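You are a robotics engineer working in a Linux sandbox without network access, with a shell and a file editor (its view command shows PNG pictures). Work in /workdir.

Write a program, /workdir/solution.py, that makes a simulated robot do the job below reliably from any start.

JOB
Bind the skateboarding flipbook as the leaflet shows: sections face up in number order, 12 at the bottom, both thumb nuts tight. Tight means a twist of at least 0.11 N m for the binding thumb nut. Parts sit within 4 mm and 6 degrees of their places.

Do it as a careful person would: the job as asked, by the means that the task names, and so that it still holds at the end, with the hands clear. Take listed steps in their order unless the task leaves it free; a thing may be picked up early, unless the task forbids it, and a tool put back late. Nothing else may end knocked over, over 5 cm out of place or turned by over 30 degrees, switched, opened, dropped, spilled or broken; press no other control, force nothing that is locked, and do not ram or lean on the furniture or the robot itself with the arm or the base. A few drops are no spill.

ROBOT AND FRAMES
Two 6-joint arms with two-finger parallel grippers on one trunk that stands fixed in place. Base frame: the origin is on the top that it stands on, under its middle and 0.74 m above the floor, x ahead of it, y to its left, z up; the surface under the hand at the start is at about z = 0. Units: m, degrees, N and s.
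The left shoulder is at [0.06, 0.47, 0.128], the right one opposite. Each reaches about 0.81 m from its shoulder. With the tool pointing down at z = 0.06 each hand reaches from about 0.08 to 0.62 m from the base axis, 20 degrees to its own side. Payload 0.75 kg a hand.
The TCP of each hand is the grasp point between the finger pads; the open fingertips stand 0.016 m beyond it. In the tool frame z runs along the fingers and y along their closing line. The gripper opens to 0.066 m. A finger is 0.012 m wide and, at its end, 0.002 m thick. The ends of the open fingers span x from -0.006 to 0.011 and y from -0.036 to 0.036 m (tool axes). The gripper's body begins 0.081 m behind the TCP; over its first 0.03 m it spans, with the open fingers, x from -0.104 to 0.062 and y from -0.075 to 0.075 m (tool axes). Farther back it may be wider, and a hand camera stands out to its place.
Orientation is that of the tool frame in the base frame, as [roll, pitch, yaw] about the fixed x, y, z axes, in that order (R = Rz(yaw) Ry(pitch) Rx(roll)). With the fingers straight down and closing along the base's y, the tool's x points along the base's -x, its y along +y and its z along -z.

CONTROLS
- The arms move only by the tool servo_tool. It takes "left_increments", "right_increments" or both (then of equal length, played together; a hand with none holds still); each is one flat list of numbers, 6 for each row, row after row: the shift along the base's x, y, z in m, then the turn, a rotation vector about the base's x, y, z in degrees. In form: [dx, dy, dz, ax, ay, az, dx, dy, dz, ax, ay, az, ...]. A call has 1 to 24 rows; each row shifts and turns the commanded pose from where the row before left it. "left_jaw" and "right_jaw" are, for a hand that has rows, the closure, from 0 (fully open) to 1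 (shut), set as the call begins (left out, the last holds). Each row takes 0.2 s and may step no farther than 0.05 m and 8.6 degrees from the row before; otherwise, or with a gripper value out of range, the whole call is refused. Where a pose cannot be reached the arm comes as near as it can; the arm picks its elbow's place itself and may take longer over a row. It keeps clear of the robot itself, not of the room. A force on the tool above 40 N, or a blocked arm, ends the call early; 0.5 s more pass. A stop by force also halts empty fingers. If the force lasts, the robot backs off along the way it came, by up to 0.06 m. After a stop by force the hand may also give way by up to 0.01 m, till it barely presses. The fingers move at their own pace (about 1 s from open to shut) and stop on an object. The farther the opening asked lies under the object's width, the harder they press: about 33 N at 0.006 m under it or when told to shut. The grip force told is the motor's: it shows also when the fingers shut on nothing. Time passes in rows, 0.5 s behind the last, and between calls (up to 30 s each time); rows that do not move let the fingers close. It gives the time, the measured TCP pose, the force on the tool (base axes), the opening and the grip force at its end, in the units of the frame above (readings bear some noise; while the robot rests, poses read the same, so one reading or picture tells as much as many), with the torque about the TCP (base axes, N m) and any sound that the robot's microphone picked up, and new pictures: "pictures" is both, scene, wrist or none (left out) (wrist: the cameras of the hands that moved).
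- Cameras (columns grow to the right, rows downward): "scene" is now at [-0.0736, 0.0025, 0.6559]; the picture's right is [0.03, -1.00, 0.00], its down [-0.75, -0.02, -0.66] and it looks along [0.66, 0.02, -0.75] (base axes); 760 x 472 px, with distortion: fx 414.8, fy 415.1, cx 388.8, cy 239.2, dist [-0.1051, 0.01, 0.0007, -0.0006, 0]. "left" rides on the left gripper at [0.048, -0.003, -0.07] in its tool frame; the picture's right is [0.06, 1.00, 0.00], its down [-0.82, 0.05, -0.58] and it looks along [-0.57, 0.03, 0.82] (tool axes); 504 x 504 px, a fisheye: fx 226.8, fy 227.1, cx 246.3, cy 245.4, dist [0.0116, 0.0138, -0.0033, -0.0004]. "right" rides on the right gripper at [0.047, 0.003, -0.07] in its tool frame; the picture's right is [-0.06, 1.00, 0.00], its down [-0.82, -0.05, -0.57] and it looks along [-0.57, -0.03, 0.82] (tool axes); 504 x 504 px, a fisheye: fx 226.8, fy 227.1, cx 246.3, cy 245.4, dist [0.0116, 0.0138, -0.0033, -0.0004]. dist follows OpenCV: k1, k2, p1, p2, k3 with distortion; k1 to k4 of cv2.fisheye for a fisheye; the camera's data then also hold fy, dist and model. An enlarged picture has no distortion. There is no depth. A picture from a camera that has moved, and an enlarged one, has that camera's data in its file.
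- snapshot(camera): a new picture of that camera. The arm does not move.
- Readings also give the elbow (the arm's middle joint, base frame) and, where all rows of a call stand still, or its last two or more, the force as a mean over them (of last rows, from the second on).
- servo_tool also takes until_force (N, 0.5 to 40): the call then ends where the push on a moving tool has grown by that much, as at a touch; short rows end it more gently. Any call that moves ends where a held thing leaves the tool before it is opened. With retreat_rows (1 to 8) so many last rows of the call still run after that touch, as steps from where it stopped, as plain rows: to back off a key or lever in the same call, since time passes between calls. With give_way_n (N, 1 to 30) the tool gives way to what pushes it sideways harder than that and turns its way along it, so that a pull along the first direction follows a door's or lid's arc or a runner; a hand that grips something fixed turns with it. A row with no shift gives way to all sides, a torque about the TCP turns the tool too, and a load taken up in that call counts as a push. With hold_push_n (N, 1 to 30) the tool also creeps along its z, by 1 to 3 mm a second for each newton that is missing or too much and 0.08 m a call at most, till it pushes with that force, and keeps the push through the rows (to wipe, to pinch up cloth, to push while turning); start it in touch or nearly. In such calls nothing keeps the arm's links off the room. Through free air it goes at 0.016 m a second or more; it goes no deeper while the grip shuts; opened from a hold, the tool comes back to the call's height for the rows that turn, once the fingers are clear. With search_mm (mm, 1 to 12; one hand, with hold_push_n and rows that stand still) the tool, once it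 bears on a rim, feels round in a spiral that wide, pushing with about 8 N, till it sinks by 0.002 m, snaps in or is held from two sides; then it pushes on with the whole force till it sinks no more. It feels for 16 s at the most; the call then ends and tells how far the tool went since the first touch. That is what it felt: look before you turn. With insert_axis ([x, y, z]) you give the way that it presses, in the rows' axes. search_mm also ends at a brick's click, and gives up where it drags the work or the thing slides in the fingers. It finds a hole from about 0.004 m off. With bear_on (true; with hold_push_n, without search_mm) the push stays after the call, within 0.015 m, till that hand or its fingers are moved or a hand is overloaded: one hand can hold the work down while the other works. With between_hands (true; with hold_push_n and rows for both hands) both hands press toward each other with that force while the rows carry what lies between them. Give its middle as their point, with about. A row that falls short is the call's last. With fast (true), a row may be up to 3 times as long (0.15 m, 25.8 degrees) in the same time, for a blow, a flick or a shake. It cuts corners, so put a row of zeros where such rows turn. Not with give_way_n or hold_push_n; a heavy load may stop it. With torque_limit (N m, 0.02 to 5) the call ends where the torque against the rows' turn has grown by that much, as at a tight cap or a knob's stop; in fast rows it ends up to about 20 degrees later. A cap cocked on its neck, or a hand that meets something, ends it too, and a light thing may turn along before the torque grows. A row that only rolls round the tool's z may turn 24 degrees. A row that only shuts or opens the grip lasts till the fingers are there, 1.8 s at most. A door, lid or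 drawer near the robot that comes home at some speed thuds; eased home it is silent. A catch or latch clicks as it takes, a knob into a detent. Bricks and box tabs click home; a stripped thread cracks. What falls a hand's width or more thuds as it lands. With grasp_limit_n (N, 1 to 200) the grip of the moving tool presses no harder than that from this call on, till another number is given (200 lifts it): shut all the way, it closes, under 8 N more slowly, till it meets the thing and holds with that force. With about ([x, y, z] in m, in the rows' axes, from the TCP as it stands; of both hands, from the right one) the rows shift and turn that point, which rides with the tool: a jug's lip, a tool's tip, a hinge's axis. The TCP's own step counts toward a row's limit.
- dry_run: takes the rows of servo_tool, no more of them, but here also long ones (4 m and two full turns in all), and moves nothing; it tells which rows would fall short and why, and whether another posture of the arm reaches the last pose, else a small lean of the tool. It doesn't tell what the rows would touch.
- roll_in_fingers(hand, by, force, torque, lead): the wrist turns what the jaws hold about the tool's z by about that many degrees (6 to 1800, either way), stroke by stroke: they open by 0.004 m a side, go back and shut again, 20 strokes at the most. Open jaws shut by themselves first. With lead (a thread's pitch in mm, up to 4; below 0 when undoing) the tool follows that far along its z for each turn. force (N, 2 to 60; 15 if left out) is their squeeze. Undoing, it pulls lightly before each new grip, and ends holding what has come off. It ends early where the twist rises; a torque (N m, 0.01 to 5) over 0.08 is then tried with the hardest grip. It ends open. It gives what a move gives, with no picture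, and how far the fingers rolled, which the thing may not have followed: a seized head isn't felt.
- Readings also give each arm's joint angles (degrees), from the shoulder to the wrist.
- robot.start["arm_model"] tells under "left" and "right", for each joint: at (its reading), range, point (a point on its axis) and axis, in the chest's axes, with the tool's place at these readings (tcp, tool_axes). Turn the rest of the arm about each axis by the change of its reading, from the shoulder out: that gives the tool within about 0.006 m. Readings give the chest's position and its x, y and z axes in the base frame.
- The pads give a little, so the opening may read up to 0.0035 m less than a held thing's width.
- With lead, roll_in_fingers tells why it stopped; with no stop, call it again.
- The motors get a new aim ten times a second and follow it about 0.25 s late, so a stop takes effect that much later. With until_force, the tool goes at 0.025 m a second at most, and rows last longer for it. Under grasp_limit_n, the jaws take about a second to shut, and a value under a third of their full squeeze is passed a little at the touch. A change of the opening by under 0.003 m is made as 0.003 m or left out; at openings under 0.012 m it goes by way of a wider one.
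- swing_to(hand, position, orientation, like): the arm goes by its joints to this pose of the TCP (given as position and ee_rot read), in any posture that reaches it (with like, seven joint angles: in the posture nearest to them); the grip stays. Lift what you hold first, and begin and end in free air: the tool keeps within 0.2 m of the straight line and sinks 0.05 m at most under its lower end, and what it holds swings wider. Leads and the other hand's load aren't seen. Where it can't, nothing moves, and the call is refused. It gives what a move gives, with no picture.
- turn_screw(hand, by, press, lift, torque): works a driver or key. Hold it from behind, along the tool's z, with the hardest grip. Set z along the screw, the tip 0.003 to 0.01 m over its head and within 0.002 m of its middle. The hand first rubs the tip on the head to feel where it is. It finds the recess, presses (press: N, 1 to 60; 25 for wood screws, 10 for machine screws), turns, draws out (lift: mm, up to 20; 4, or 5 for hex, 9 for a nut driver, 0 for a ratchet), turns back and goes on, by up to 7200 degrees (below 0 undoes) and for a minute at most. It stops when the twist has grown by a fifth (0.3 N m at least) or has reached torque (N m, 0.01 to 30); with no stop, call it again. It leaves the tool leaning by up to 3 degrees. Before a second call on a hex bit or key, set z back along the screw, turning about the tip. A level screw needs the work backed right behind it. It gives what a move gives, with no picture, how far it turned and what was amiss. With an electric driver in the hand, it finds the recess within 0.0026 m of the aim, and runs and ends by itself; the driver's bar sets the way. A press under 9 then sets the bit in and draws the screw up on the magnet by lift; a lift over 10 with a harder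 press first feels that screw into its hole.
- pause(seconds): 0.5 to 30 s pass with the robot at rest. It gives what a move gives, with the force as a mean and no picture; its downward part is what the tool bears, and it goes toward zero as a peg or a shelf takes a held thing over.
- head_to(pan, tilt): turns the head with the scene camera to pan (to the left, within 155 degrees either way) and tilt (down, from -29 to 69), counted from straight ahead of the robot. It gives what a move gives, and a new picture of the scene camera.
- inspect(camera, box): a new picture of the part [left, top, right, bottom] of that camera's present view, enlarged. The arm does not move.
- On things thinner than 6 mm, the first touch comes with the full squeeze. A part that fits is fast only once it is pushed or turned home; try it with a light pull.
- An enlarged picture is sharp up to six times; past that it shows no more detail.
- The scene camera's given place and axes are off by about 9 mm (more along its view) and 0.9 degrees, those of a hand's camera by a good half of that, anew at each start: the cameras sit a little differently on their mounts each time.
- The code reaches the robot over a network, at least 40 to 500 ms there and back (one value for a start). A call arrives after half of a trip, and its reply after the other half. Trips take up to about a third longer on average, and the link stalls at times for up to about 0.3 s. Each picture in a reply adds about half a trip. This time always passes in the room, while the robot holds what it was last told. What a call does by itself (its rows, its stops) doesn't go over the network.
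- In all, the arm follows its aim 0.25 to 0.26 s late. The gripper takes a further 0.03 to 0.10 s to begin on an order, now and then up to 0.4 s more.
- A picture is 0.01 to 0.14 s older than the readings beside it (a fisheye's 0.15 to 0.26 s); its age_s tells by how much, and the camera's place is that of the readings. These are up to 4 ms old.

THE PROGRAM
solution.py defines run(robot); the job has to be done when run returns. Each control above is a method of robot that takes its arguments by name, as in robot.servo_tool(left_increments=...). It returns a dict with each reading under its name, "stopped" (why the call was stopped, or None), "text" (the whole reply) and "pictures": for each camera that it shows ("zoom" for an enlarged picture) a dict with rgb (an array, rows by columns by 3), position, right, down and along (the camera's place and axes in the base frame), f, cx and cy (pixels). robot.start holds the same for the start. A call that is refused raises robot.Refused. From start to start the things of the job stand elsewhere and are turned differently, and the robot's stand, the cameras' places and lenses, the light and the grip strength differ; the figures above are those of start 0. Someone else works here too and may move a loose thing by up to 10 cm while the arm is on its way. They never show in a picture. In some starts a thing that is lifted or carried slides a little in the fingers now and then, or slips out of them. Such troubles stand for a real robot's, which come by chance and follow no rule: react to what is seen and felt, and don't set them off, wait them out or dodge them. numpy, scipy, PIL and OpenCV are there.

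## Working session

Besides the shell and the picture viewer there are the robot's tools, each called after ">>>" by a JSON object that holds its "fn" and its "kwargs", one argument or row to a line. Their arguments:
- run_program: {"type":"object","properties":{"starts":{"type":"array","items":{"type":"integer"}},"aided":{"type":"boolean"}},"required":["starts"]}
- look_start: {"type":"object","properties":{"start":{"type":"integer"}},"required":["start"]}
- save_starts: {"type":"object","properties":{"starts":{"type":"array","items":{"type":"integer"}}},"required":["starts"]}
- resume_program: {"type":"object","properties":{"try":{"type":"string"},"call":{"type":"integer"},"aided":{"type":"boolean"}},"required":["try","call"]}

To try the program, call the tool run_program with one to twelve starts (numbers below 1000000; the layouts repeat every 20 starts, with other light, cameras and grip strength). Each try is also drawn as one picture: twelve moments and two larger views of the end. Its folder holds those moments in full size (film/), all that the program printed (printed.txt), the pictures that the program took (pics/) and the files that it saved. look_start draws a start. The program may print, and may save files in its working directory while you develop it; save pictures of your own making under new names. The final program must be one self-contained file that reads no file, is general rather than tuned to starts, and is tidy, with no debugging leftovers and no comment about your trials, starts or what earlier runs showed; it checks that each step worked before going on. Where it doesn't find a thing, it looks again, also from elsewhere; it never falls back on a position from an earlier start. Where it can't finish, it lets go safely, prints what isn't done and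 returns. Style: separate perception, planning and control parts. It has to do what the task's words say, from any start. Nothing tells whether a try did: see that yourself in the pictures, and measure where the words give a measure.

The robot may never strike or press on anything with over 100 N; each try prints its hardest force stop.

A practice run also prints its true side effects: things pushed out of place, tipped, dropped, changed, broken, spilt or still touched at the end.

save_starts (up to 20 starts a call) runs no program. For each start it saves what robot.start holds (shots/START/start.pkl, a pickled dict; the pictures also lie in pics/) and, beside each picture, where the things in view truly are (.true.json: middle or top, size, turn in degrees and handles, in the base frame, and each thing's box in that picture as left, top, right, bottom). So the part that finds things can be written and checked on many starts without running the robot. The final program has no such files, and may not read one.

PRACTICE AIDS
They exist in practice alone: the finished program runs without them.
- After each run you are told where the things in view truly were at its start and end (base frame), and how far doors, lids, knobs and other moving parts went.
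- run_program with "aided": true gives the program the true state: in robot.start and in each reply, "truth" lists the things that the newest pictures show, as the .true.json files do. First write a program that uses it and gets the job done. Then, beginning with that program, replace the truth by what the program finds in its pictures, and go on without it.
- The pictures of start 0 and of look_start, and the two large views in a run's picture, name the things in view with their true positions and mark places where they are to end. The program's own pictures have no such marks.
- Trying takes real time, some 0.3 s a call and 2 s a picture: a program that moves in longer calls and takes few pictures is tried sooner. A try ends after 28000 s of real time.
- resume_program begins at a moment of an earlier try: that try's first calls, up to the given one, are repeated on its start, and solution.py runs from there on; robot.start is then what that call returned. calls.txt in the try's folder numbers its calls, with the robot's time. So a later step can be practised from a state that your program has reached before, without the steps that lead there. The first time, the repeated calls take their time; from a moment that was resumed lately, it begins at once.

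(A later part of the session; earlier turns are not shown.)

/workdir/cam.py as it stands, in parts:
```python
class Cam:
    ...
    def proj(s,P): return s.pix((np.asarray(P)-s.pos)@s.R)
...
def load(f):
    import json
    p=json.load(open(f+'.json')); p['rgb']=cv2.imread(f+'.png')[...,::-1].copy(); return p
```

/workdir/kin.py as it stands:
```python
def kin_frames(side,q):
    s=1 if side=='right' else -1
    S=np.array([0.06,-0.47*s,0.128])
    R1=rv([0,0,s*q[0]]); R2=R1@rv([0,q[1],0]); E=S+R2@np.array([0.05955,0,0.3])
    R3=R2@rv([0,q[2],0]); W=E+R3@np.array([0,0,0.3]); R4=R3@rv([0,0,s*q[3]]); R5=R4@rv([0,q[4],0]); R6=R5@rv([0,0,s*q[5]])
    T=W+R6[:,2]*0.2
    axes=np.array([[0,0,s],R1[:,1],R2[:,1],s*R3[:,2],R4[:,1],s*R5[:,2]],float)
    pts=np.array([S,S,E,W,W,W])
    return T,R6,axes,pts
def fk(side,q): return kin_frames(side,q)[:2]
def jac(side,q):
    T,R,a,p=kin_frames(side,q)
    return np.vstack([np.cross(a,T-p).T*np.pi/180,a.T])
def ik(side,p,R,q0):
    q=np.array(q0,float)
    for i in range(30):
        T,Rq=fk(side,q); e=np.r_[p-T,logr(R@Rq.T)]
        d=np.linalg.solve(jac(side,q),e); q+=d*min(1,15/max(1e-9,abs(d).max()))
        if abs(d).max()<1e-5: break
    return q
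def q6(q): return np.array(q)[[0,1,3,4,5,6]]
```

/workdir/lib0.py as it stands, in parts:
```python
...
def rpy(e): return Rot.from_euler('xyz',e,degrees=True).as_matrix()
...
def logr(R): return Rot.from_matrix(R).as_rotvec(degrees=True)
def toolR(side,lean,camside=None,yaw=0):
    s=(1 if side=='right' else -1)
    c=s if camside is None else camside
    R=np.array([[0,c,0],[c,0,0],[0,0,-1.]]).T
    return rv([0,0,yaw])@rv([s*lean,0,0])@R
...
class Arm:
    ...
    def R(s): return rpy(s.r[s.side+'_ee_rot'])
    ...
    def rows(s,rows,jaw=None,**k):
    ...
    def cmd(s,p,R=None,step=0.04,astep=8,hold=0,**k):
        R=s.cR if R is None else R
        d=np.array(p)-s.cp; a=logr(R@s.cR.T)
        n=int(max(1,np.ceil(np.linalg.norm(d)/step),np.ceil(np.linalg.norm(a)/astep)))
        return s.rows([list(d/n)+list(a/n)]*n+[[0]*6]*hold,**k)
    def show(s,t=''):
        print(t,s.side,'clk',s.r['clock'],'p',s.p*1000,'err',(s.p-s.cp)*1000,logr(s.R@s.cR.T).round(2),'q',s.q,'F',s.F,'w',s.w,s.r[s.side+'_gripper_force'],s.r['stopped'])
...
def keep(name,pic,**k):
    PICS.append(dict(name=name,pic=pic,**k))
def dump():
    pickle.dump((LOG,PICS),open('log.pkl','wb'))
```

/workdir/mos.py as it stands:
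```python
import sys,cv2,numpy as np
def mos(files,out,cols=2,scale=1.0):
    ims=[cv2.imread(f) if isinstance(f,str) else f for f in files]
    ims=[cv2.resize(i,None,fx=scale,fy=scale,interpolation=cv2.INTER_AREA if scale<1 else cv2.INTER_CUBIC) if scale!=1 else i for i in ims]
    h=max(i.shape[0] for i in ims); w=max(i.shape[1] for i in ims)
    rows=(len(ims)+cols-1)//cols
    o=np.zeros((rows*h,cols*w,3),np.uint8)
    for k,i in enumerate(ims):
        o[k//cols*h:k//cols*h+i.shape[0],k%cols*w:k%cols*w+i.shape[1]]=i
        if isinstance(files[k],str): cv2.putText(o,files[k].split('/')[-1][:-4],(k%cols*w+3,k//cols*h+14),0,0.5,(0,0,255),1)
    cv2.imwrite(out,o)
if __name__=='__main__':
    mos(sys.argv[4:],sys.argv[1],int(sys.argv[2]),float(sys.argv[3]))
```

>>> {"fn": "run_program", "kwargs": {
  "starts": [1,2]
}}

```text
start 1: the program ran to its end; ended at 137 s after 72 calls; force stops 0; side effects: none; picture: runs/007_start1/film.png
truly, at the start (base frame, m): card section one middle [0.385, -0.22, 0.018], turned -90.0 degrees; card section two middle [0.275, 0.12, 0.018], turned -90.0 degrees; card section three middle [0.495, -0.355, 0.018], turned -90.0 degrees; card section four middle [0.385, 0.255, 0.018], turned -90.0 degrees; card section five middle [0.495, 0.255, 0.018], turned -90.0 degrees; card section six middle [0.275, -0.355, 0.018], turned -90.0 degrees; card section seven middle [0.275, 0.255, 0.018], turned -90.0 degrees; card section eight middle [0.495, -0.22, 0.018], turned -90.0 degrees; card section nine middle [0.385, 0.12, 0.018], turned -90.0 degrees; card section ten middle [0.495, 0.12, 0.018], turned -90.0 degrees; card section eleven middle [0.275, -0.22, 0.018], turned -90.0 degrees; card section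 twelve middle [0.385, -0.355, 0.018], turned -90.0 degrees; front cover middle [0.495, -0.05, 0.018], turned -90.0 degrees; spine bar middle [0.41, 0.005, 0.019], turned -90.0 degrees; binding thumb nut middle [0.387, -0.041, 0.016], turned 140.0 degrees; binding thumb nut middle [0.37, -0.137, 0.016], turned 107.0 degrees
truly, at the end (base frame, m): card section one middle [0.385, -0.22, 0.018], turned -90.0 degrees; card section two middle [0.275, 0.12, 0.018], turned -90.0 degrees; card section three middle [0.495, -0.355, 0.018], turned -90.0 degrees; card section four middle [0.385, 0.255, 0.018], turned -90.0 degrees; card section five middle [0.495, 0.255, 0.018], turned -90.0 degrees; card section six middle [0.275, -0.355, 0.018], turned -90.0 degrees; card section seven middle [0.275, 0.255, 0.018], turned -90.0 degrees; card section eight middle [0.495, -0.22, 0.018], turned -90.0 degrees; card section nine middle [0.385, 0.12, 0.018], turned -90.0 degrees; card section ten middle [0.495, 0.12, 0.018], turned -90.0 degrees; card section eleven middle [0.275, -0.22, 0.018], turned -90.0 degrees; card section twelve middle [0.385, -0.355, 0.018], turned -90.0 degrees; front cover middle [0.495, -0.05, 0.018], turned -90.0 degrees; spine bar middle [0.41, 0.005, 0.019], turned -90.0 degrees; binding thumb nut middle [0.387, -0.041, 0.016], turned 140.0 degrees; binding thumb nut middle [0.37, -0.137, 0.016], turned 107.0 degrees

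start 2: the program ran to its end; ended at 132 s after 72 calls; force stops 0; side effects: none; picture: runs/007_start2/film.png
truly, at the start (base frame, m): card section one middle [0.385, -0.17, 0.018], turned -90.0 degrees; card section two middle [0.275, 0.17, 0.018], turned -90.0 degrees; card section three middle [0.495, -0.305, 0.018], turned -90.0 degrees; card section four middle [0.385, 0.305, 0.018], turned -90.0 degrees; card section five middle [0.495, 0.305, 0.018], turned -90.0 degrees; card section six middle [0.275, -0.305, 0.018], turned -90.0 degrees; card section seven middle [0.275, 0.305, 0.018], turned -90.0 degrees; card section eight middle [0.495, -0.17, 0.018], turned -90.0 degrees; card section nine middle [0.385, 0.17, 0.018], turned -90.0 degrees; card section ten middle [0.495, 0.17, 0.018], turned -90.0 degrees; card section eleven middle [0.275, -0.17, 0.018], turned -90.0 degrees; card section twelve middle [0.385, -0.305, 0.018], turned -90.0 degrees; front cover middle [0.495, 0.0, 0.018], turned -90.0 degrees; spine bar middle [0.41, 0.055, 0.019], turned -90.0 degrees; binding thumb nut middle [0.378, 0.017, 0.016], turned 121.0 degrees; binding thumb nut middle [0.372, -0.022, 0.016], turned 47.0 degrees
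truly, at the end (base frame, m): card section one middle [0.385, -0.17, 0.018], turned -90.0 degrees; card section two middle [0.275, 0.17, 0.018], turned -90.0 degrees; card section three middle [0.495, -0.305, 0.018], turned -90.0 degrees; card section four middle [0.385, 0.305, 0.018], turned -90.0 degrees; card section five middle [0.495, 0.305, 0.018], turned -90.0 degrees; card section six middle [0.275, -0.305, 0.018], turned -90.0 degrees; card section seven middle [0.275, 0.305, 0.018], turned -90.0 degrees; card section eight middle [0.495, -0.17, 0.018], turned -90.0 degrees; card section nine middle [0.385, 0.17, 0.018], turned -90.0 degrees; card section ten middle [0.495, 0.17, 0.018], turned -90.0 degrees; card section eleven middle [0.275, -0.17, 0.018], turned -90.0 degrees; card section twelve middle [0.385, -0.305, 0.018], turned -90.0 degrees; front cover middle [0.495, 0.0, 0.018], turned -90.0 degrees; spine bar middle [0.41, 0.055, 0.019], turned -90.0 degrees; binding thumb nut middle [0.378, 0.017, 0.016], turned 121.0 degrees; binding thumb nut middle [0.372, -0.022, 0.016], turned 47.0 degrees
```

```bash
cd /workdir; cat > /tmp/a.py <<'E'
exec(open('lib0.py').read()); exec(open('kin.py').read())
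import glob
np.set_printoptions(precision=2,formatter={'float':lambda x:f'{x:6.2f}'})
for d in sorted(glob.glob('runs/*'))[-2:]:
  L,P=pickle.load(open(d+'/log.pkl','rb'))
  for side in ('left','right'):
    print(d,side); E={}
    for l in L:
        if l['side']!=side: continue
        r=l['r']; q=q6(r[side+'_joint angles']); p=np.array(r[side+'_position']); R=rpy(r[side+'_ee_rot'])
        qc=ik(side,l['cp'],l['cR'],q)
        e=np.r_[(p-l['cp'])*1000,logr(R@l['cR'].T),qc-q]
        E.setdefault(l['tag'],[]).append(e)
        if l['tag'][:3] in('top','dow') and d.endswith('1'): print(l['tag'].ljust(9),e,r[side+'_contact_force'])
    for k in 'ABCD': print(k,np.std(E[k],0),np.mean(E[k],0)[:6])
E
python3 /tmp/a.py
```

```text
runs/007_start1 left
top       [ -1.20   3.60   4.20   0.70  -0.28   0.10  -0.04   0.74  -0.29   0.86  -0.38  -0.40] [0.3, 0.7, 3.3]
down0.001 [ -1.60   3.30   5.20   0.70  -0.19   0.27  -0.04   0.83  -0.11   0.85  -0.62  -0.73] [0.8, -0.2, 2.7]
down0.001 [ -1.50   3.10   5.50   0.70  -0.19   0.37  -0.04   0.82  -0.24   0.84  -0.55  -0.86] [1.3, 0.1, 3.5]
down0.001 [ -1.70   3.20   5.00   0.70  -0.19   0.37  -0.04   0.83  -0.28   0.84  -0.57  -0.80] [1.3, 0.3, 3.4]
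down0.001 [ -1.80   3.20   4.30   0.70  -0.09   0.43  -0.04   0.84  -0.34   0.83  -0.49  -0.84] [1.0, -0.3, 3.1]
down0.001 [ -2.20   3.00   4.70   0.70  -0.19   0.47  -0.04   0.87  -0.41   0.83  -0.41  -0.87] [1.5, 0.5, 3.0]
down0.001 [ -2.00   3.00   4.60   0.70  -0.09   0.43  -0.14   0.80  -0.19   0.84  -0.53  -0.91] [1.3, -0.1, 2.6]
down0.001 [ -1.50   2.60   5.60   0.60  -0.09   0.43  -0.14   0.83  -0.08   0.84  -0.64  -1.05] [0.8, -0.1, 2.8]
down0.001 [ -2.00   2.70   5.40   0.60  -0.09   0.33  -0.14   0.88  -0.28   0.85  -0.54  -0.89] [1.5, -0.4, 3.9]
top       [ -2.00   3.10   4.30   0.80  -0.19  -0.03  -0.14   0.74  -0.19   0.86  -0.58  -0.40] [0.2, 0.9, 1.9]
down0.002 [ -1.60   2.80   5.50   0.80  -0.09   0.03  -0.14   0.63   0.19   0.95  -0.92  -0.63] [1.2, -0.2, 2.6]
down0.002 [ -1.50   2.70   5.00   0.80  -0.09   0.13  -0.14   0.62   0.16   0.94  -0.85  -0.76] [0.4, 0.7, 2.7]
down0.002 [ -1.50   2.70   5.20   0.80  -0.09   0.23  -0.14   0.73   0.02   0.94  -0.77  -0.80] [0.6, 0.3, 3.5]
down0.002 [ -1.90   2.70   5.00   0.80  -0.09   0.23  -0.14   0.74  -0.04   0.93  -0.69  -0.84] [1.6, -1.2, 3.2]
down0.002 [ -2.10   2.60   4.80   0.80  -0.09   0.23  -0.14   0.77  -0.11   0.93  -0.71  -0.87] [1.6, -0.4, 3.4]
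down0.002 [ -2.30   2.90   5.20   0.80  -0.09   0.23  -0.14   0.80  -0.19   0.94  -0.73  -0.91] [0.9, -0.4, 2.7]
down0.002 [ -1.70   2.30   5.60   0.80  -0.09   0.23  -0.14   0.73   0.02   0.94  -0.84  -0.95] [0.6, -0.5, 4.0]
down0.002 [ -1.30   2.10   5.70   0.80  -0.09   0.23  -0.14   0.68   0.12   0.95  -0.84  -0.89] [1.4, -0.3, 2.3]
top       [ -1.80   3.20   3.70   0.90  -0.19   0.17  -0.14   0.64  -0.29   0.96  -0.48  -0.60] [-1.0, 0.9, 2.9]
down0.004 [ -1.60   2.90   5.00   0.80  -0.28   0.30  -0.14   0.73  -0.11   1.05  -0.62  -0.93] [1.3, 1.2, 2.9]
down0.004 [ -1.70   2.80   5.00   0.80  -0.19   0.37  -0.14   0.72  -0.14   1.04  -0.55  -1.06] [1.3, -0.1, 3.1]
down0.004 [ -1.80   2.70   5.30   0.80  -0.19   0.37  -0.24   0.73  -0.08   1.04  -0.67  -1.10] [1.2, 0.3, 2.5]
down0.004 [ -2.00   2.60   4.90   0.80  -0.19   0.37  -0.24   0.74  -0.14   1.03  -0.49  -1.04] [1.5, 0.6, 2.9]
down0.004 [ -2.00   2.30   5.10   0.90  -0.19   0.27  -0.24   0.77  -0.11   1.03  -0.61  -0.97] [0.7, -0.2, 3.3]
down0.004 [ -1.80   2.70   5.10   0.90  -0.19   0.37  -0.24   0.80  -0.09   1.04  -0.63  -1.11] [1.0, 0.5, 3.9]
down0.004 [ -2.00   2.40   4.80   0.80  -0.19   0.37  -0.24   0.73  -0.18   1.04  -0.64  -1.05] [1.1, 0.3, 2.0]
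down0.004 [ -1.80   2.30   5.40   0.80  -0.19   0.37  -0.24   0.78  -0.08   1.05  -0.64  -1.19] [1.2, -0.3, 2.9]
A [  0.38   0.48   0.71   0.15   0.11   0.09   0.07   0.13   0.21   0.18   0.17   0.16] [ -0.62   3.39   4.60   0.79  -0.19   0.08]
B [  0.59   0.28   0.73   0.05   0.10   0.06   0.04   0.11   0.27   0.07   0.21   0.08] [ -0.92   3.48   4.56   0.68  -0.25   0.11]
C [  0.20   0.55   0.60   0.10   0.09   0.13   0.07   0.09   0.17   0.08   0.21   0.14] [ -1.22   3.62   4.34   0.78  -0.28   0.10]
D [  0.76   0.76   0.54   0.08   0.08   0.14   0.09   0.14   0.23   0.10   0.19   0.11] [ -2.37   2.21   4.88   0.58  -0.19   0.05]
runs/007_start1 right
top       [ -1.80  -1.60   6.60  -0.70  -0.28  -0.10  -0.24   0.74   0.21   0.86  -0.78  -0.80] [0.4, 0.2, 2.7]
down0.001 [ -1.50  -1.50   7.30  -0.70  -0.19  -0.17  -0.24   0.73   0.39   0.85  -1.02  -0.93] [0.6, 0.5, 3.7]
down0.001 [ -1.90  -1.60   7.10  -0.70  -0.19  -0.17  -0.24   0.82   0.26   0.94  -0.95  -0.96] [0.4, 1.1, 3.8]
down0.001 [ -2.10  -1.90   6.70  -0.70  -0.19  -0.17  -0.24   0.83   0.12   0.94  -0.77  -0.90] [1.5, 0.6, 4.0]
down0.001 [ -2.60  -1.80   6.70  -0.70  -0.09  -0.13  -0.24   0.84   0.16   0.93  -0.89  -0.84] [1.6, 0.1, 3.2]
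down0.001 [ -2.40  -2.00   6.10  -0.70  -0.09  -0.23  -0.24   0.77  -0.01   0.93  -0.81  -0.97] [2.3, 1.2, 3.2]
down0.001 [ -2.30  -1.70   6.90  -0.70  -0.19  -0.17  -0.24   0.90   0.01   0.94  -0.93  -1.01] [1.9, 0.4, 4.0]
down0.001 [ -2.40  -1.70   6.70  -0.70  -0.09  -0.13  -0.24   0.83   0.12   0.94  -0.94  -0.95] [-0.2, 0.6, 2.7]
down0.001 [ -1.90  -1.50   6.70  -0.70  -0.19  -0.07  -0.24   0.78   0.12   0.95  -0.84  -0.89] [1.2, 0.7, 3.4]
top       [ -0.90  -2.20   6.40  -0.90  -0.28  -0.00  -0.24   0.54   0.51   1.16  -1.08  -0.80] [1.3, -0.7, 2.7]
down0.002 [ -0.90  -2.10   7.00  -0.90  -0.19  -0.17  -0.24   0.53   0.69   1.15  -1.32  -1.03] [1.5, 0.0, 2.7]
down0.002 [ -1.40  -1.70   7.10  -1.00  -0.09  -0.33  -0.24   0.52   0.66   1.24  -1.25  -1.26] [1.1, 0.6, 2.8]
down0.002 [ -1.70  -1.80   7.20  -0.90  -0.19  -0.27  -0.24   0.73   0.42   1.14  -1.17  -1.20] [2.6, 1.4, 2.9]
down0.002 [ -2.00  -2.10   6.90  -0.90  -0.09  -0.23  -0.24   0.74   0.26   1.13  -1.09  -1.14] [0.9, 0.7, 2.8]
down0.002 [ -1.90  -1.80   6.50  -1.00  -0.09  -0.23  -0.24   0.67   0.39   1.23  -1.11  -1.17] [1.3, -1.0, 3.4]
down0.002 [ -1.70  -1.60   6.50  -1.00  -0.09  -0.13  -0.24   0.70   0.41   1.24  -1.23  -1.21] [1.8, 0.7, 3.1]
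down0.002 [ -1.90  -1.90   6.90  -1.00  -0.09  -0.23  -0.24   0.73   0.42   1.24  -1.24  -1.25] [1.1, -0.3, 3.2]
down0.002 [ -0.90  -1.20   7.10  -0.90  -0.19  -0.27  -0.24   0.58   0.62   1.25  -1.14  -1.29] [1.6, 0.7, 3.1]
top       [ -0.50  -2.20   6.30  -0.90  -0.19  -0.17  -0.14   0.44   0.71   1.06  -1.18  -0.90] [1.4, 0.0, 3.8]
down0.004 [ -1.00  -1.90   7.30  -0.90  -0.09  -0.23  -0.24   0.53   0.59   1.05  -1.22  -1.13] [2.1, 1.4, 3.0]
down0.004 [ -1.00  -1.80   6.50  -0.90   0.00  -0.40  -0.24   0.52   0.66   1.14  -1.15  -1.26] [1.3, 0.9, 3.4]
down0.004 [ -1.20  -1.60   6.80  -0.90  -0.09  -0.33  -0.24   0.53   0.62   1.14  -1.17  -1.20] [1.7, 0.5, 2.9]
down0.004 [ -1.20  -1.90   7.20  -0.90  -0.09  -0.33  -0.24   0.64   0.56   1.13  -1.19  -1.24] [1.4, 0.5, 2.9]
down0.004 [ -1.10  -1.50   7.20  -0.90  -0.09  -0.43  -0.24   0.57   0.59   1.13  -1.21  -1.37] [1.6, 1.9, 4.3]
down0.004 [ -2.00  -2.30   6.50  -0.90   0.00  -0.30  -0.24   0.80   0.21   1.14  -1.03  -1.31] [1.1, 0.0, 2.3]
down0.004 [ -1.60  -2.00   7.00  -0.90   0.00  -0.40  -0.24   0.73   0.32   1.14  -1.14  -1.35] [0.7, 0.4, 3.4]
down0.004 [ -2.20  -2.00   7.20  -0.90  -0.09  -0.33  -0.24   0.88   0.12   1.15  -1.04  -1.29] [1.1, 0.8, 3.9]
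A [  0.72   0.28   0.56   0.09   0.11   0.08   0.05   0.13   0.22   0.12   0.13   0.16] [ -0.80  -2.18   6.29  -0.85  -0.14  -0.07]
B [  0.30   0.40   0.22   0.08   0.08   0.13   0.06   0.06   0.07   0.07   0.07   0.14] [ -1.04  -2.43   6.44  -0.75  -0.30  -0.03]
C [  0.38   0.36   0.84   0.07   0.10   0.07   0.07   0.11   0.19   0.07   0.17   0.10] [ -1.45  -2.23   6.07  -0.88  -0.15  -0.08]
D [  0.57   0.50   0.87   0.07   0.09   0.11   0.04   0.11   0.27   0.10   0.20   0.13] [ -1.99  -1.01   6.47  -0.67  -0.04   0.01]
runs/007_start2 left
A [  0.48   0.50   0.82   0.07   0.15   0.14   0.07   0.15   0.27   0.13   0.21   0.15] [ -0.35   3.19   2.18   0.67   0.02  -0.12]
B [  0.27   0.40   0.48   0.08   0.13   0.11   0.05   0.11   0.17   0.06   0.19   0.15] [ -0.28   2.83   2.25   0.62  -0.05  -0.11]
C [  0.44   0.53   1.02   0.14   0.12   0.12   0.06   0.11   0.17   0.11   0.12   0.12] [ -0.67   3.05   1.29   0.58   0.03  -0.07]
D [  0.47   0.65   0.79   0.07   0.15   0.13   0.08   0.14   0.25   0.06   0.28   0.08] [ -1.66   1.67   1.72   0.57   0.21  -0.16]
runs/007_start2 right
A [  0.60   0.60   0.63   0.12   0.08   0.12   0.12   0.13   0.26   0.11   0.21   0.18] [ -0.05  -3.45   8.03  -0.71  -0.36  -0.07]
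B [  0.38   0.61   0.46   0.13   0.11   0.10   0.07   0.10   0.19   0.13   0.21   0.19] [ -0.07  -3.53   8.20  -0.67  -0.32  -0.07]
C [  0.50   0.37   0.72   0.13   0.13   0.10   0.08   0.11   0.21   0.13   0.19   0.13] [ -0.53  -3.74   8.05  -0.76  -0.29  -0.04]
D [  0.59   0.70   0.50   0.09   0.09   0.12   0.11   0.08   0.14   0.10   0.12   0.14] [ -1.68  -1.79   8.59  -0.60  -0.18   0.02]
```

```bash
cd /workdir; cat > e5.py <<'E'
def rd(A): return {a:b for a,b in A.r.items() if a!='pictures'}
def run(robot):
    T={t['name']:t for t in robot.start['truth']}
    arms={s:Arm(robot,s) for s in ('left','right')}
    arms['left'].cmd([0.3,0.35,0.25]); arms['right'].cmd([0.3,-0.35,0.25])
    fc=np.array(T['front cover']['centre']); jig=fc+[-0.19,0,0]
    for side,A in arms.items():
        sg=1 if side=='left' else -1
        c=np.array([fc[0]-0.11,fc[1]+0.22*sg,0.13])
        for lean,yaw,d in ((0,90,(0,0,0)),(25,90,(-.03,0,0)),(-15,90,(.03,0,0)),(0,45,(0,0,-.03)),(0,135,(0,0,0)),(0,180,(0,0,-0.02)),(25,180,(0,0,0)),(25,0,(0,0,0)),(0,0,(0,0,0)),(-15,0,(0,0,.03))):
            A.cmd(c+d,toolR(side,lean,yaw=yaw*-sg),hold=3); A.show('cal')
            keep('cal',robot.snapshot(camera=side)['pictures'][side],side=side,rA=rd(A))
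        A.cmd([0.12,0.2*sg,0.08],toolR(side,10),hold=2)
        for jaw in (0,0.15,0.4,0.73,1):
            A.rows([[0]*6]*4,jaw=jaw); A.show('jaw')
            keep('jaw',robot.inspect(camera=side,box=[140,130,360,350])['pictures']['zoom'],side=side,rA=rd(A))
        A.rows([[0]*6]*2,jaw=0)
        A.cmd([0.2,0.2*sg,0.14])
        for lean,d in ((20,(0,0.04,0.09)),(0,(0,0.04,0.10)),(20,(0.04,0.04,0.09)),(20,(-.04,-0.02*sg,0.09))):
            A.cmd(jig+d+[0,0,0.02],toolR(side,lean),hold=3); A.show('jig')
            r=robot.snapshot(camera=side)['pictures'][side]; keep('jigwide',r,side=side,rA=rd(A))
            cam=Cam(r); u=cam.proj(jig+[0,0.042,0.03])
            keep('jig',robot.inspect(camera=side,box=[float(x) for x in (u[0]-75,u[1]-75,u[0]+75,u[1]+75)])['pictures']['zoom'],side=side,rA=rd(A))
        A.cmd(jig+[0,0.02,0.2])
        A.cmd([0.3,0.35*sg,0.25])
    dump()
E
cat lib0.py kin.py cam.py e5.py > solution.py
```

```text
(no output)
```

>>> {"fn": "run_program", "kwargs": {
  "starts": [0,8],
  "aided": true
}}

```text
start 0: the program ran to its end; ended at 115 s after 98 calls; force stops 0; side effects: none; picture: runs/008_start0/film.png
truly, at the start (base frame, m): card section one middle [0.385, -0.22, 0.018], turned -90.0 degrees; card section two middle [0.275, 0.12, 0.018], turned -90.0 degrees; card section three middle [0.495, -0.355, 0.018], turned -90.0 degrees; card section four middle [0.385, 0.255, 0.018], turned -90.0 degrees; card section five middle [0.495, 0.255, 0.018], turned -90.0 degrees; card section six middle [0.275, -0.355, 0.018], turned -90.0 degrees; card section seven middle [0.275, 0.255, 0.018], turned -90.0 degrees; card section eight middle [0.495, -0.22, 0.018], turned -90.0 degrees; card section nine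 middle [0.385, 0.12, 0.018], turned -90.0 degrees; card section ten middle [0.495, 0.12, 0.018], turned -90.0 degrees; card section eleven middle [0.275, -0.22, 0.018], turned -90.0 degrees; card section twelve middle [0.385, -0.355, 0.018], turned -90.0 degrees; front cover middle [0.495, -0.05, 0.018], turned -90.0 degrees; spine bar middle [0.41, 0.005, 0.019], turned -90.0 degrees; binding thumb nut middle [0.419, -0.07, 0.016], turned -164.0 degrees; binding thumb nut middle [0.344, -0.142, 0.016], turned -50.0 degrees
truly, at the end (base frame, m): card section one middle [0.385, -0.22, 0.018], turned -90.0 degrees; card section two middle [0.275, 0.12, 0.018], turned -90.0 degrees; card section three middle [0.495, -0.355, 0.018], turned -90.0 degrees; card section four middle [0.385, 0.255, 0.018], turned -90.0 degrees; card section five middle [0.495, 0.255, 0.018], turned -90.0 degrees; card section six middle [0.275, -0.355, 0.018], turned -90.0 degrees; card section seven middle [0.275, 0.255, 0.018], turned -90.0 degrees; card section eight middle [0.495, -0.22, 0.018], turned -90.0 degrees; card section nine middle [0.385, 0.12, 0.018], turned -90.0 degrees; card section ten middle [0.495, 0.12, 0.018], turned -90.0 degrees; card section eleven middle [0.275, -0.22, 0.018], turned -90.0 degrees; card section twelve middle [0.385, -0.355, 0.018], turned -90.0 degrees; front cover middle [0.495, -0.05, 0.018], turned -90.0 degrees; spine bar middle [0.41, 0.005, 0.019], turned -90.0 degrees; binding thumb nut middle [0.419, -0.07, 0.016], turned -164.0 degrees; binding thumb nut middle [0.344, -0.142, 0.016], turned -50.0 degrees
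6 0.1 None
cal right clk 72.3 p [ 381.3 -272.4  126. ] err [-3.7 -2.4 -4. ] [ 0.15  1.84 -0.31] q [ 31.    7.2   0.  100.7   1.1  73.6 -14. ] F [-1.  -1.  -3.6] w 0.066 0.2 None
cal right clk 74.9 p [ 382.8 -272.   115.7] err [-2.2 -2.   5.7] [ 0.4  1.4 -0.4] q [ 31.    7.9   0.  102.    1.1  71.2 -59. ] F [-2.7 -1.1  0.3] w 0.066 0.1 None
cal right clk 77.0 p [ 381.2 -272.9  133.4] err [-3.8 -2.9  3.4] [ 0.6   1.45 -0.67] q [ 40.6  16.4   0.   89.7 -17.3  91.4 -46.9] F [-5.1 -4.5 -1. ] w 0.066 0.1 None
cal right clk 83.6 p [ 383.8 -272.4  125.3] err [-1.2 -2.4 -4.7] [-1.6   0.83 -0.23] q [ 19.9   2.2   0.  110.8  25.5  61.8  99.1] F [7.6 2.  0.3] w 0.066 0.1 None
cal right clk 85.8 p [ 381.7 -273.5  134.3] err [-3.3 -3.5  4.3] [-0.7 -0.6 -0.2] q [ 31.9   5.7   0.  101.   -0.9  73.1 122.4] F [-5.3 -3.7 -2.9] w 0.066 0.0 None
cal right clk 87.6 p [ 382.5 -273.   164.8] err [-2.5 -3.   4.8] [-0.8  -0.58  0.06] q [ 38.1  10.4   0.   90.3 -12.7  88.8 129.4] F [-6.  -4.9 -3.1] w 0.066 0.0 None
jaw right clk 91.7 p [ 117.5 -203.9   82.9] err [-2.5 -3.9  2.9] [-2.3  -0.69 -0.21] q [ 77.1 -13.6   0.  134.2   1.4  51.6 166.4] F [ 2.4  5.6 -0.4] w 0.066 0.1 None
jaw right clk 93.5 p [ 117.5 -204.2   82.8] err [-2.5 -4.2  2.8] [-2.3  -0.69 -0.21] q [ 77.1 -13.6   0.  134.3   1.3  51.6 166.5] F [ 1.7  5.2 -1.1] w 0.056 0.1 None
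jaw right clk 95.2 p [ 117.3 -204.4   82.7] err [-2.7 -4.4  2.7] [-2.3  -0.79 -0.12] q [ 77.1 -13.7   0.  134.3   1.2  51.6 166.5] F [ 0.7  5.3 -1.2] w 0.04 0.1 None
jaw right clk 97.2 p [ 116.6 -204.1   82.9] err [-3.4 -4.1  2.9] [-2.2  -0.49 -0.18] q [ 77.1 -13.7   0.  134.4   1.5  51.6 166.3] F [-0.7  2.6 -2.2] w 0.018 0.1 None
jaw right clk 99.0 p [ 116.7 -204.3   82.9] err [-3.3 -4.3  2.9] [-2.2  -0.59 -0.19] q [ 77.1 -13.8   0.  134.4   1.5  51.6 166.3] F [ 0.3  5.7 -1.6] w 0.0 26.1 None
jig right clk 104.6 p [303.3 -14.  129.7] err [-1.7 -4.   1.7] [-1.7  -0.57 -0.3 ] q [ 58.5  22.2   0.   80.2  10.1  61.9 145.1] F [-3.  -5.9 -0.9] w 0.066 0.1 None
jig right clk 106.7 p [304.6 -13.3 139.6] err [-0.4 -3.3  1.6] [-1.4  -0.7  -0.09] q [ 62.3  35.    0.   55.   -1.2  90.8 152.3] F [ -5.3 -11.4  -3.1] w 0.066 0.2 None
jig right clk 108.8 p [343.5 -11.7 112.3] err [ -1.5  -1.7 -15.7] [-3.2   0.77 -0.25] q [ 54.5  29.    0.   72.2  11.2  65.7 141.4] F [6.3 9.8 0.3] w 0.066 0.1 None
jig right clk 111.0 p [265.1 -34.  115.9] err [  0.1  -4.  -12.1] [-3.    0.48 -0.24] q [ 61.4  16.9   0.   90.7   9.9  57.9 147.4] F [5.2 8.  0.8] w 0.066 0.1 None

start 8: the program ran to its end; ended at 123 s after 98 calls; force stops 0; side effects: none; picture: runs/008_start8/film.png
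truly, at the start (base frame, m): card section one middle [0.335, -0.17, 0.018], turned -90.0 degrees; card section two middle [0.225, 0.17, 0.018], turned -90.0 degrees; card section three middle [0.445, -0.305, 0.018], turned -90.0 degrees; card section four middle [0.335, 0.305, 0.018], turned -90.0 degrees; card section five middle [0.445, 0.305, 0.018], turned -90.0 degrees; card section six middle [0.225, -0.305, 0.018], turned -90.0 degrees; card section seven middle [0.225, 0.305, 0.018], turned -90.0 degrees; card section eight middle [0.445, -0.17, 0.018], turned -90.0 degrees; card section nine middle [0.335, 0.17, 0.018], turned -90.0 degrees; card section ten middle [0.445, 0.17, 0.018], turned -90.0 degrees; card section eleven middle [0.225, -0.17, 0.018], turned -90.0 degrees; card section twelve middle [0.335, -0.305, 0.018], turned -90.0 degrees; front cover middle [0.445, 0.0, 0.018], turned -90.0 degrees; spine bar middle [0.36, 0.055, 0.019], turned -90.0 degrees; binding thumb nut middle [0.345, -0.066, 0.016], turned -140.0 degrees; binding thumb nut middle [0.277, -0.087, 0.016], turned -57.0 degrees
truly, at the end (base frame, m): card section one middle [0.335, -0.17, 0.018], turned -90.0 degrees; card section two middle [0.225, 0.17, 0.018], turned -90.0 degrees; card section three middle [0.445, -0.305, 0.018], turned -90.0 degrees; card section four middle [0.335, 0.305, 0.018], turned -90.0 degrees; card section five middle [0.445, 0.305, 0.018], turned -90.0 degrees; card section six middle [0.225, -0.305, 0.018], turned -90.0 degrees; card section seven middle [0.225, 0.305, 0.018], turned -90.0 degrees; card section eight middle [0.445, -0.17, 0.018], turned -90.0 degrees; card section nine middle [0.335, 0.17, 0.018], turned -90.0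 degrees; card section ten middle [0.445, 0.17, 0.018], turned -90.0 degrees; card section eleven middle [0.225, -0.17, 0.018], turned -90.0 degrees; card section twelve middle [0.335, -0.305, 0.018], turned -90.0 degrees; front cover middle [0.445, 0.0, 0.018], turned -90.0 degrees; spine bar middle [0.36, 0.055, 0.019], turned -90.0 degrees; binding thumb nut middle [0.345, -0.066, 0.016], turned -140.0 degrees; binding thumb nut middle [0.277, -0.087, 0.016], turned -57.0 degrees
l right clk 76.5 p [ 331.1 -222.3  124.4] err [-3.9 -2.3 -5.6] [-0.35  1.91 -0.02] q [ 41.9   5.6   0.  103.1   1.1  72.9  -3.5] F [-0.4  0.3 -4.1] w 0.066 0.2 None
cal right clk 79.2 p [ 333.8 -220.5  120.4] err [-1.2 -0.5 10.4] [ 0.7   1.4  -0.09] q [ 41.5   5.8   0.  103.7   1.5  71.1 -48.9] F [-0.4  0.2  2. ] w 0.066 0.0 None
cal right clk 81.5 p [ 333.4 -222.9  136.2] err [-1.6 -2.9  6.2] [ 0.6   1.54 -0.71] q [ 49.7  16.6   0.   88.9 -14.2  94.5 -38.6] F [-6.1 -6.9 -2.3] w 0.066 0.1 None
cal right clk 88.3 p [ 334.8 -222.   129.3] err [-0.2 -2.  -0.7] [-1.7   0.56 -0.45] q [ 31.5  -2.3   0.  115.3  24.   57.  110.5] F [ 5.5  2.2 -0.7] w 0.066 0.1 None
cal right clk 90.7 p [ 333.3 -223.8  137. ] err [-1.7 -3.8  7. ] [-1.2  -0.7  -0.29] q [ 42.7   4.2   0.  102.5  -1.4  73.6 133.4] F [-4.5 -5.1 -1.1] w 0.066 0.0 None
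cal right clk 92.6 p [ 332.8 -222.4  167. ] err [-2.2 -2.4  7. ] [-1.2  -0.48  0.03] q [ 48.2  10.2   0.   90.1 -11.1  91.5 139.1] F [-5.9 -6.9 -2.5] w 0.066 0.0 None
jaw right clk 96.8 p [ 120.3 -202.7   84.3] err [ 0.3 -2.7  4.3] [-2.6  -0.59 -0.19] q [ 76.5 -13.3   0.  133.5   1.4  52.3 165.8] F [ 1.9  6.1 -0.4] w 0.066 0.0 None
jaw right clk 98.6 p [ 119.8 -202.4   84.8] err [-0.2 -2.4  4.8] [-2.1  -0.59 -0.29] q [ 76.5 -13.6   0.  133.8   1.6  51.9 165.8] F [ 2.3  5.7 -0.4] w 0.0561 0.0 None
jaw right clk 101.0 p [ 120.1 -203.3   84.5] err [ 0.1 -3.3  4.5] [-2.1  -0.89 -0.34] q [ 76.6 -13.7   0.  134.    1.2  51.8 166.2] F [2.5 6.5 0.2] w 0.04 0.0 None
jaw right clk 103.2 p [ 119.3 -204.1   84.5] err [-0.7 -4.1  4.5] [-2.3  -0.69 -0.41] q [ 76.6 -13.8   0.  134.    1.4  52.  166.1] F [ 0.4  3.9 -0.8] w 0.018 0.0 None
jaw right clk 105.1 p [ 119.  -204.    84.6] err [-1.  -4.   4.6] [-2.2  -0.59 -0.39] q [ 76.6 -13.8   0.  134.    1.5  52.  166.1] F [-0.1  2.  -1.7] w 0.0 21.3 None
jig right clk 111.2 p [255.   38.  131.2] err [-0.  -2.   3.2] [-1.9  -0.94 -0.63] q [ 66.8  26.9   0.   72.2   6.8  63.9 155. ] F [-3.4 -9.9 -2.2] w 0.066 0.0 None
jig right clk 113.6 p [255.3  38.6 141.6] err [ 0.3 -1.4  3.6] [-1.7  -0.7   0.01] q [ 69.5  44.3   0.   37.9  -1.3  99.1 159.3] F [ -5.1 -15.4  -4.3] w 0.066 0.1 None
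jig right clk 116.0 p [293.2  39.4 112.5] err [ -1.8  -0.6 -15.5] [-3.5   0.3  -0.31] q [ 62.7  32.8   0.   65.6   8.4  67.1 150.7] F [ 5.7 12.2  1.2] w 0.066 0.0 None
jig right clk 118.4 p [216.   18.7 117.7] err [  1.   -1.3 -10.3] [-3.3  -0.08 -0.43] q [ 70.2  22.1   0.   82.4   6.3  59.8 158.1] F [3.5 9.9 0.8] w 0.066 0.1 None
```

```bash
cd /workdir; d=runs/008_start0; cut -c1-200 $d/printed.txt; python3 mos.py pics/a.png 3 1 $(ls $d/pics/*zoom.png | head -9);  python3 mos.py pics/b.png 3 1 $(ls $d/pics/*zoom.png | tail -9)
```

```text
cal left clk 5.6 p [382.  173.8 129.5] err [-3.   3.8 -0.5] [ 0.  -0.1  0.2] q [42.6 17.1  0.  86.   0.  76.9 42.8] F [-5.5  5.3 -1.1] w 0.066 0.1 None
cal left clk 7.8 p [353.2 171.7 132. ] err [-1.8  1.7  2. ] [-0.09 -0.6   0.14] q [38.4 26.   0.  75.  15.2 98.2 38.1] F [-8.6  5.5 -2. ] w 0.066 0.2 None
cal left clk 10.1 p [415.2 171.3 119.3] err [  0.2   1.3 -10.7] [ 0.88  1.3  -0.18] q [ 44.4  16.7   0.   89.8 -11.2  64.7  48.1] F [ 8.1 -6.1  1.2] w 0.066 0.0 None
cal left clk 12.7 p [384.  170.  104.4] err [-1.   0.   4.4] [ 0.21 -0.92 -0.5 ] q [43.1 18.8  0.  88.4 -0.8 72.3 87.9] F [-3.3  3.5  0.1] w 0.066 0.0 None
cal left clk 16.5 p [382.2 172.1 117.7] err [ -2.8   2.1 -12.3] [0.49 1.63 0.11] q [42.4 18.9  0.  85.6  0.8 77.  -2.7] F [-0.6  0.  -3.8] w 0.066 0.1 None
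cal left clk 19.0 p [384.1 170.6 115.4] err [-0.9  0.6  5.4] [-0.5  1.1  0.1] q [ 42.3  18.9   0.   86.1   1.1  75.6 -48. ] F [ 1.5 -2.5  2.7] w 0.066 0.0 None
cal left clk 21.2 p [383.6 171.5 131.1] err [-1.4  1.5  1.1] [-0.3   1.45  0.37] q [ 49.3  31.3   0.   66.6 -15.1 101.9 -41.3] F [-7.8  8.3 -3.1] w 0.066 0.1 None
cal left clk 27.8 p [385.6 171.5 121.7] err [ 0.6  1.5 -8.3] [1.99 1.29 0.13] q [ 33.8  11.    0.   99.6  23.1  59.2 114. ] F [ 6.9 -3.4  0.4] w 0.066 0.2 None
cal left clk 29.9 p [384.2 172.5 131.6] err [-0.8  2.5  1.6] [ 1.3 -0.1  0.1] q [ 43.   18.    0.   84.2  -1.   78.6 133.3] F [-6.3  6.  -1.8] w 0.066 0.1 None
cal left clk 31.7 p [383.9 171.6 162.1] err [-1.1  1.6  2.1] [ 1.3  -0.19 -0.05] q [ 47.7  24.9   0.   69.2 -11.1  97.7 137.2] F [-6.5  7.6 -2.7] w 0.066 0.1 None
jaw left clk 35.7 p [120.2 200.3  81.1] err [0.2 0.3 1.1] [ 2.4  -0.49  0.18] q [ 76.5 -12.5   0.  133.6   1.7  51.4 165.6] F [ 2.2 -6.3  0.2] w 0.066 0.0 None
jaw left clk 37.4 p [119.6 200.3  80.9] err [-0.4  0.3  0.9] [ 2.3  -0.29  0.15] q [ 76.5 -12.6   0.  133.6   1.9  51.4 165.4] F [ 1.8 -4.7 -0.9] w 0.056 0.1 None
jaw left clk 39.2 p [119.5 200.5  81. ] err [-0.5  0.5  1. ] [ 2.3  -0.39  0.16] q [ 76.6 -12.6   0.  133.7   1.8  51.4 165.6] F [ 1.6 -5.7 -0.4] w 0.04 0.0 None
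jaw left clk 41.2 p [119.6 200.6  81.1] err [-0.4  0.6  1.1] [ 2.3  -0.49  0.18] q [ 76.6 -12.7   0.  133.7   1.6  51.4 165.8] F [ 1.6 -4.3 -0.9] w 0.018 0.1 None
jaw left clk 43.1 p [118.7 200.5  81.5] err [-1.3  0.5  1.5] [ 2.3  -0.29  0.15] q [ 76.6 -12.7   0.  133.7   1.9  51.4 165.6] F [-0.3 -3.5 -1.5] w 0.0 25.2 None
jig left clk 48.7 p [302.9  -7.9 128.8] err [-2.1  2.1  0.8] [ 1.8  -0.28  0.3 ] q [ 59.8  26.1   0.   74.1   9.7  64.1 146.9] F [-5.4  9.2 -2.3] w 0.066 0.0 None
jig left clk 50.9 p [305.2  -8.4 137.9] err [ 0.2  1.6 -0.1] [ 1.5  -0.5   0.09] q [ 63.3  41.    0.   44.7  -1.1  95.3 153.2] F [-4.1  8.7 -2.9] w 0.066 0.0 None
jig left clk 53.0 p [343.9 -10.1 110.2] err [ -1.1  -0.1 -17.8] [3.4  0.77 0.15] q [ 55.9  33.2   0.   65.5  10.6  68.1 143.4] F [  6.8 -10.8   0.7] w 0.066 0.1 None
jig left clk 55.1 p [264.1 -67.9 128.9] err [-0.9  2.1  0.9] [ 1.7  -0.47  0.26] q [ 66.9  34.1   0.   60.6   7.1  68.3 155.4] F [-5.  11.3 -3.1] w 0.066 0.1 None
cal right clk 61.4 p [ 381.9 -275.6  135.1] err [-3.1 -5.6  5.1] [0.3 0.1 0.1] q [ 31.    5.6   0.  101.1   0.3  73.3  30.7] F [-5.8 -3.5 -0.4] w 0.066 0.0 None
cal right clk 63.6 p [ 351.6 -272.2  135.6] err [-3.4 -2.2  5.6] [ 0.64 -0.4  -0.29] q [27.5 15.   0.  91.5 11.8 95.3 26.5] F [-7.  -3.5 -1.8] w 0.066 0.0 None
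cal right clk 66.0 p [ 412.4 -271.8  123.1] err [-2.6 -1.8 -6.9] [-0.2   1.3   0.25] q [ 33.1   4.6   0.  105.9  -8.9  58.4  36.6] F [7.4 3.9 0.6] w 0.066 0.1 None
cal right clk 68.5 p [ 382.1 -272.2  106.3] err [-2.9 -2.2  6.3] [ 0.   -0.85  0.3 ] q [ 31.8   7.3   0.  104.7  -0.5  67.3  76.6] F [-4.6 -1.9 -1.1] w 0.066 0.1 None
cal right clk 72.3 p [ 381.3 -272.4  126. ] err [-3.7 -2.4 -4. ] [ 0.15  1.84 -0.31] q [ 31.    7.2   0.  100.7   1.1  73.6 -14. ] F [-1.  -1.  -3.6] w 0.066 0.2 None
cal right clk 74.9 p [ 382.8 -272.   115.7] err [-2.2 -2.   5.7] [ 0.4  1.4 -0.4] q [ 31.    7.9   0.  102.    1.1  71.2 -59. ] F [-2.7 -1.1  0.3] w 0.066 0.1 None
cal right clk 77.0 p [ 381.2 -272.9  133.4] err [-3.8 -2.9  3.4] [ 0.6   1.45 -0.67] q [ 40.6  16.4   0.   89.7 -17.3  91.4 -46.9] F [-5.1 -4.5 -1. ] w 0.066 0.1 None
cal right clk 83.6 p [ 383.8 -272.4  125.3] err [-1.2 -2.4 -4.7] [-1.6   0.83 -0.23] q [ 19.9   2.2   0.  110.8  25.5  61.8  99.1] F [7.6 2.  0.3] w 0.066 0.1 None
cal right clk 85.8 p [ 381.7 -273.5  134.3] err [-3.3 -3.5  4.3] [-0.7 -0.6 -0.2] q [ 31.9   5.7   0.  101.   -0.9  73.1 122.4] F [-5.3 -3.7 -2.9] w 0.066 0.0 None
cal right clk 87.6 p [ 382.5 -273.   164.8] err [-2.5 -3.   4.8] [-0.8  -0.58  0.06] q [ 38.1  10.4   0.   90.3 -12.7  88.8 129.4] F [-6.  -4.9 -3.1] w 0.066 0.0 None
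jaw right clk 91.7 p [ 117.5 -203.9   82.9] err [-2.5 -3.9  2.9] [-2.3  -0.69 -0.21] q [ 77.1 -13.6   0.  134.2   1.4  51.6 166.4] F [ 2.4  5.6 -0.4] w 0.066 0.1 None
jaw right clk 93.5 p [ 117.5 -204.2   82.8] err [-2.5 -4.2  2.8] [-2.3  -0.69 -0.21] q [ 77.1 -13.6   0.  134.3   1.3  51.6 166.5] F [ 1.7  5.2 -1.1] w 0.056 0.1 None
jaw right clk 95.2 p [ 117.3 -204.4   82.7] err [-2.7 -4.4  2.7] [-2.3  -0.79 -0.12] q [ 77.1 -13.7   0.  134.3   1.2  51.6 166.5] F [ 0.7  5.3 -1.2] w 0.04 0.1 None
jaw right clk 97.2 p [ 116.6 -204.1   82.9] err [-3.4 -4.1  2.9] [-2.2  -0.49 -0.18] q [ 77.1 -13.7   0.  134.4   1.5  51.6 166.3] F [-0.7  2.6 -2.2] w 0.018 0.1 None
jaw right clk 99.0 p [ 116.7 -204.3   82.9] err [-3.3 -4.3  2.9] [-2.2  -0.59 -0.19] q [ 77.1 -13.8   0.  134.4   1.5  51.6 166.3] F [ 0.3  5.7 -1.6] w 0.0 26.1 None
jig right clk 104.6 p [303.3 -14.  129.7] err [-1.7 -4.   1.7] [-1.7  -0.57 -0.3 ] q [ 58.5  22.2   0.   80.2  10.1  61.9 145.1] F [-3.  -5.9 -0.9] w 0.066 0.1 None
jig right clk 106.7 p [304.6 -13.3 139.6] err [-0.4 -3.3  1.6] [-1.4  -0.7  -0.09] q [ 62.3  35.    0.   55.   -1.2  90.8 152.3] F [ -5.3 -11.4  -3.1] w 0.066 0.2 None
jig right clk 108.8 p [343.5 -11.7 112.3] err [ -1.5  -1.7 -15.7] [-3.2   0.77 -0.25] q [ 54.5  29.    0.   72.2  11.2  65.7 141.4] F [6.3 9.8 0.3] w 0.066 0.1 None
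jig right clk 111.0 p [265.1 -34.  115.9] err [  0.1  -4.  -12.1] [-3.    0.48 -0.24] q [ 61.4  16.9   0.   90.7   9.9  57.9 147.4] F [5.2 8.  0.8] w 0.066 0.1 None
```

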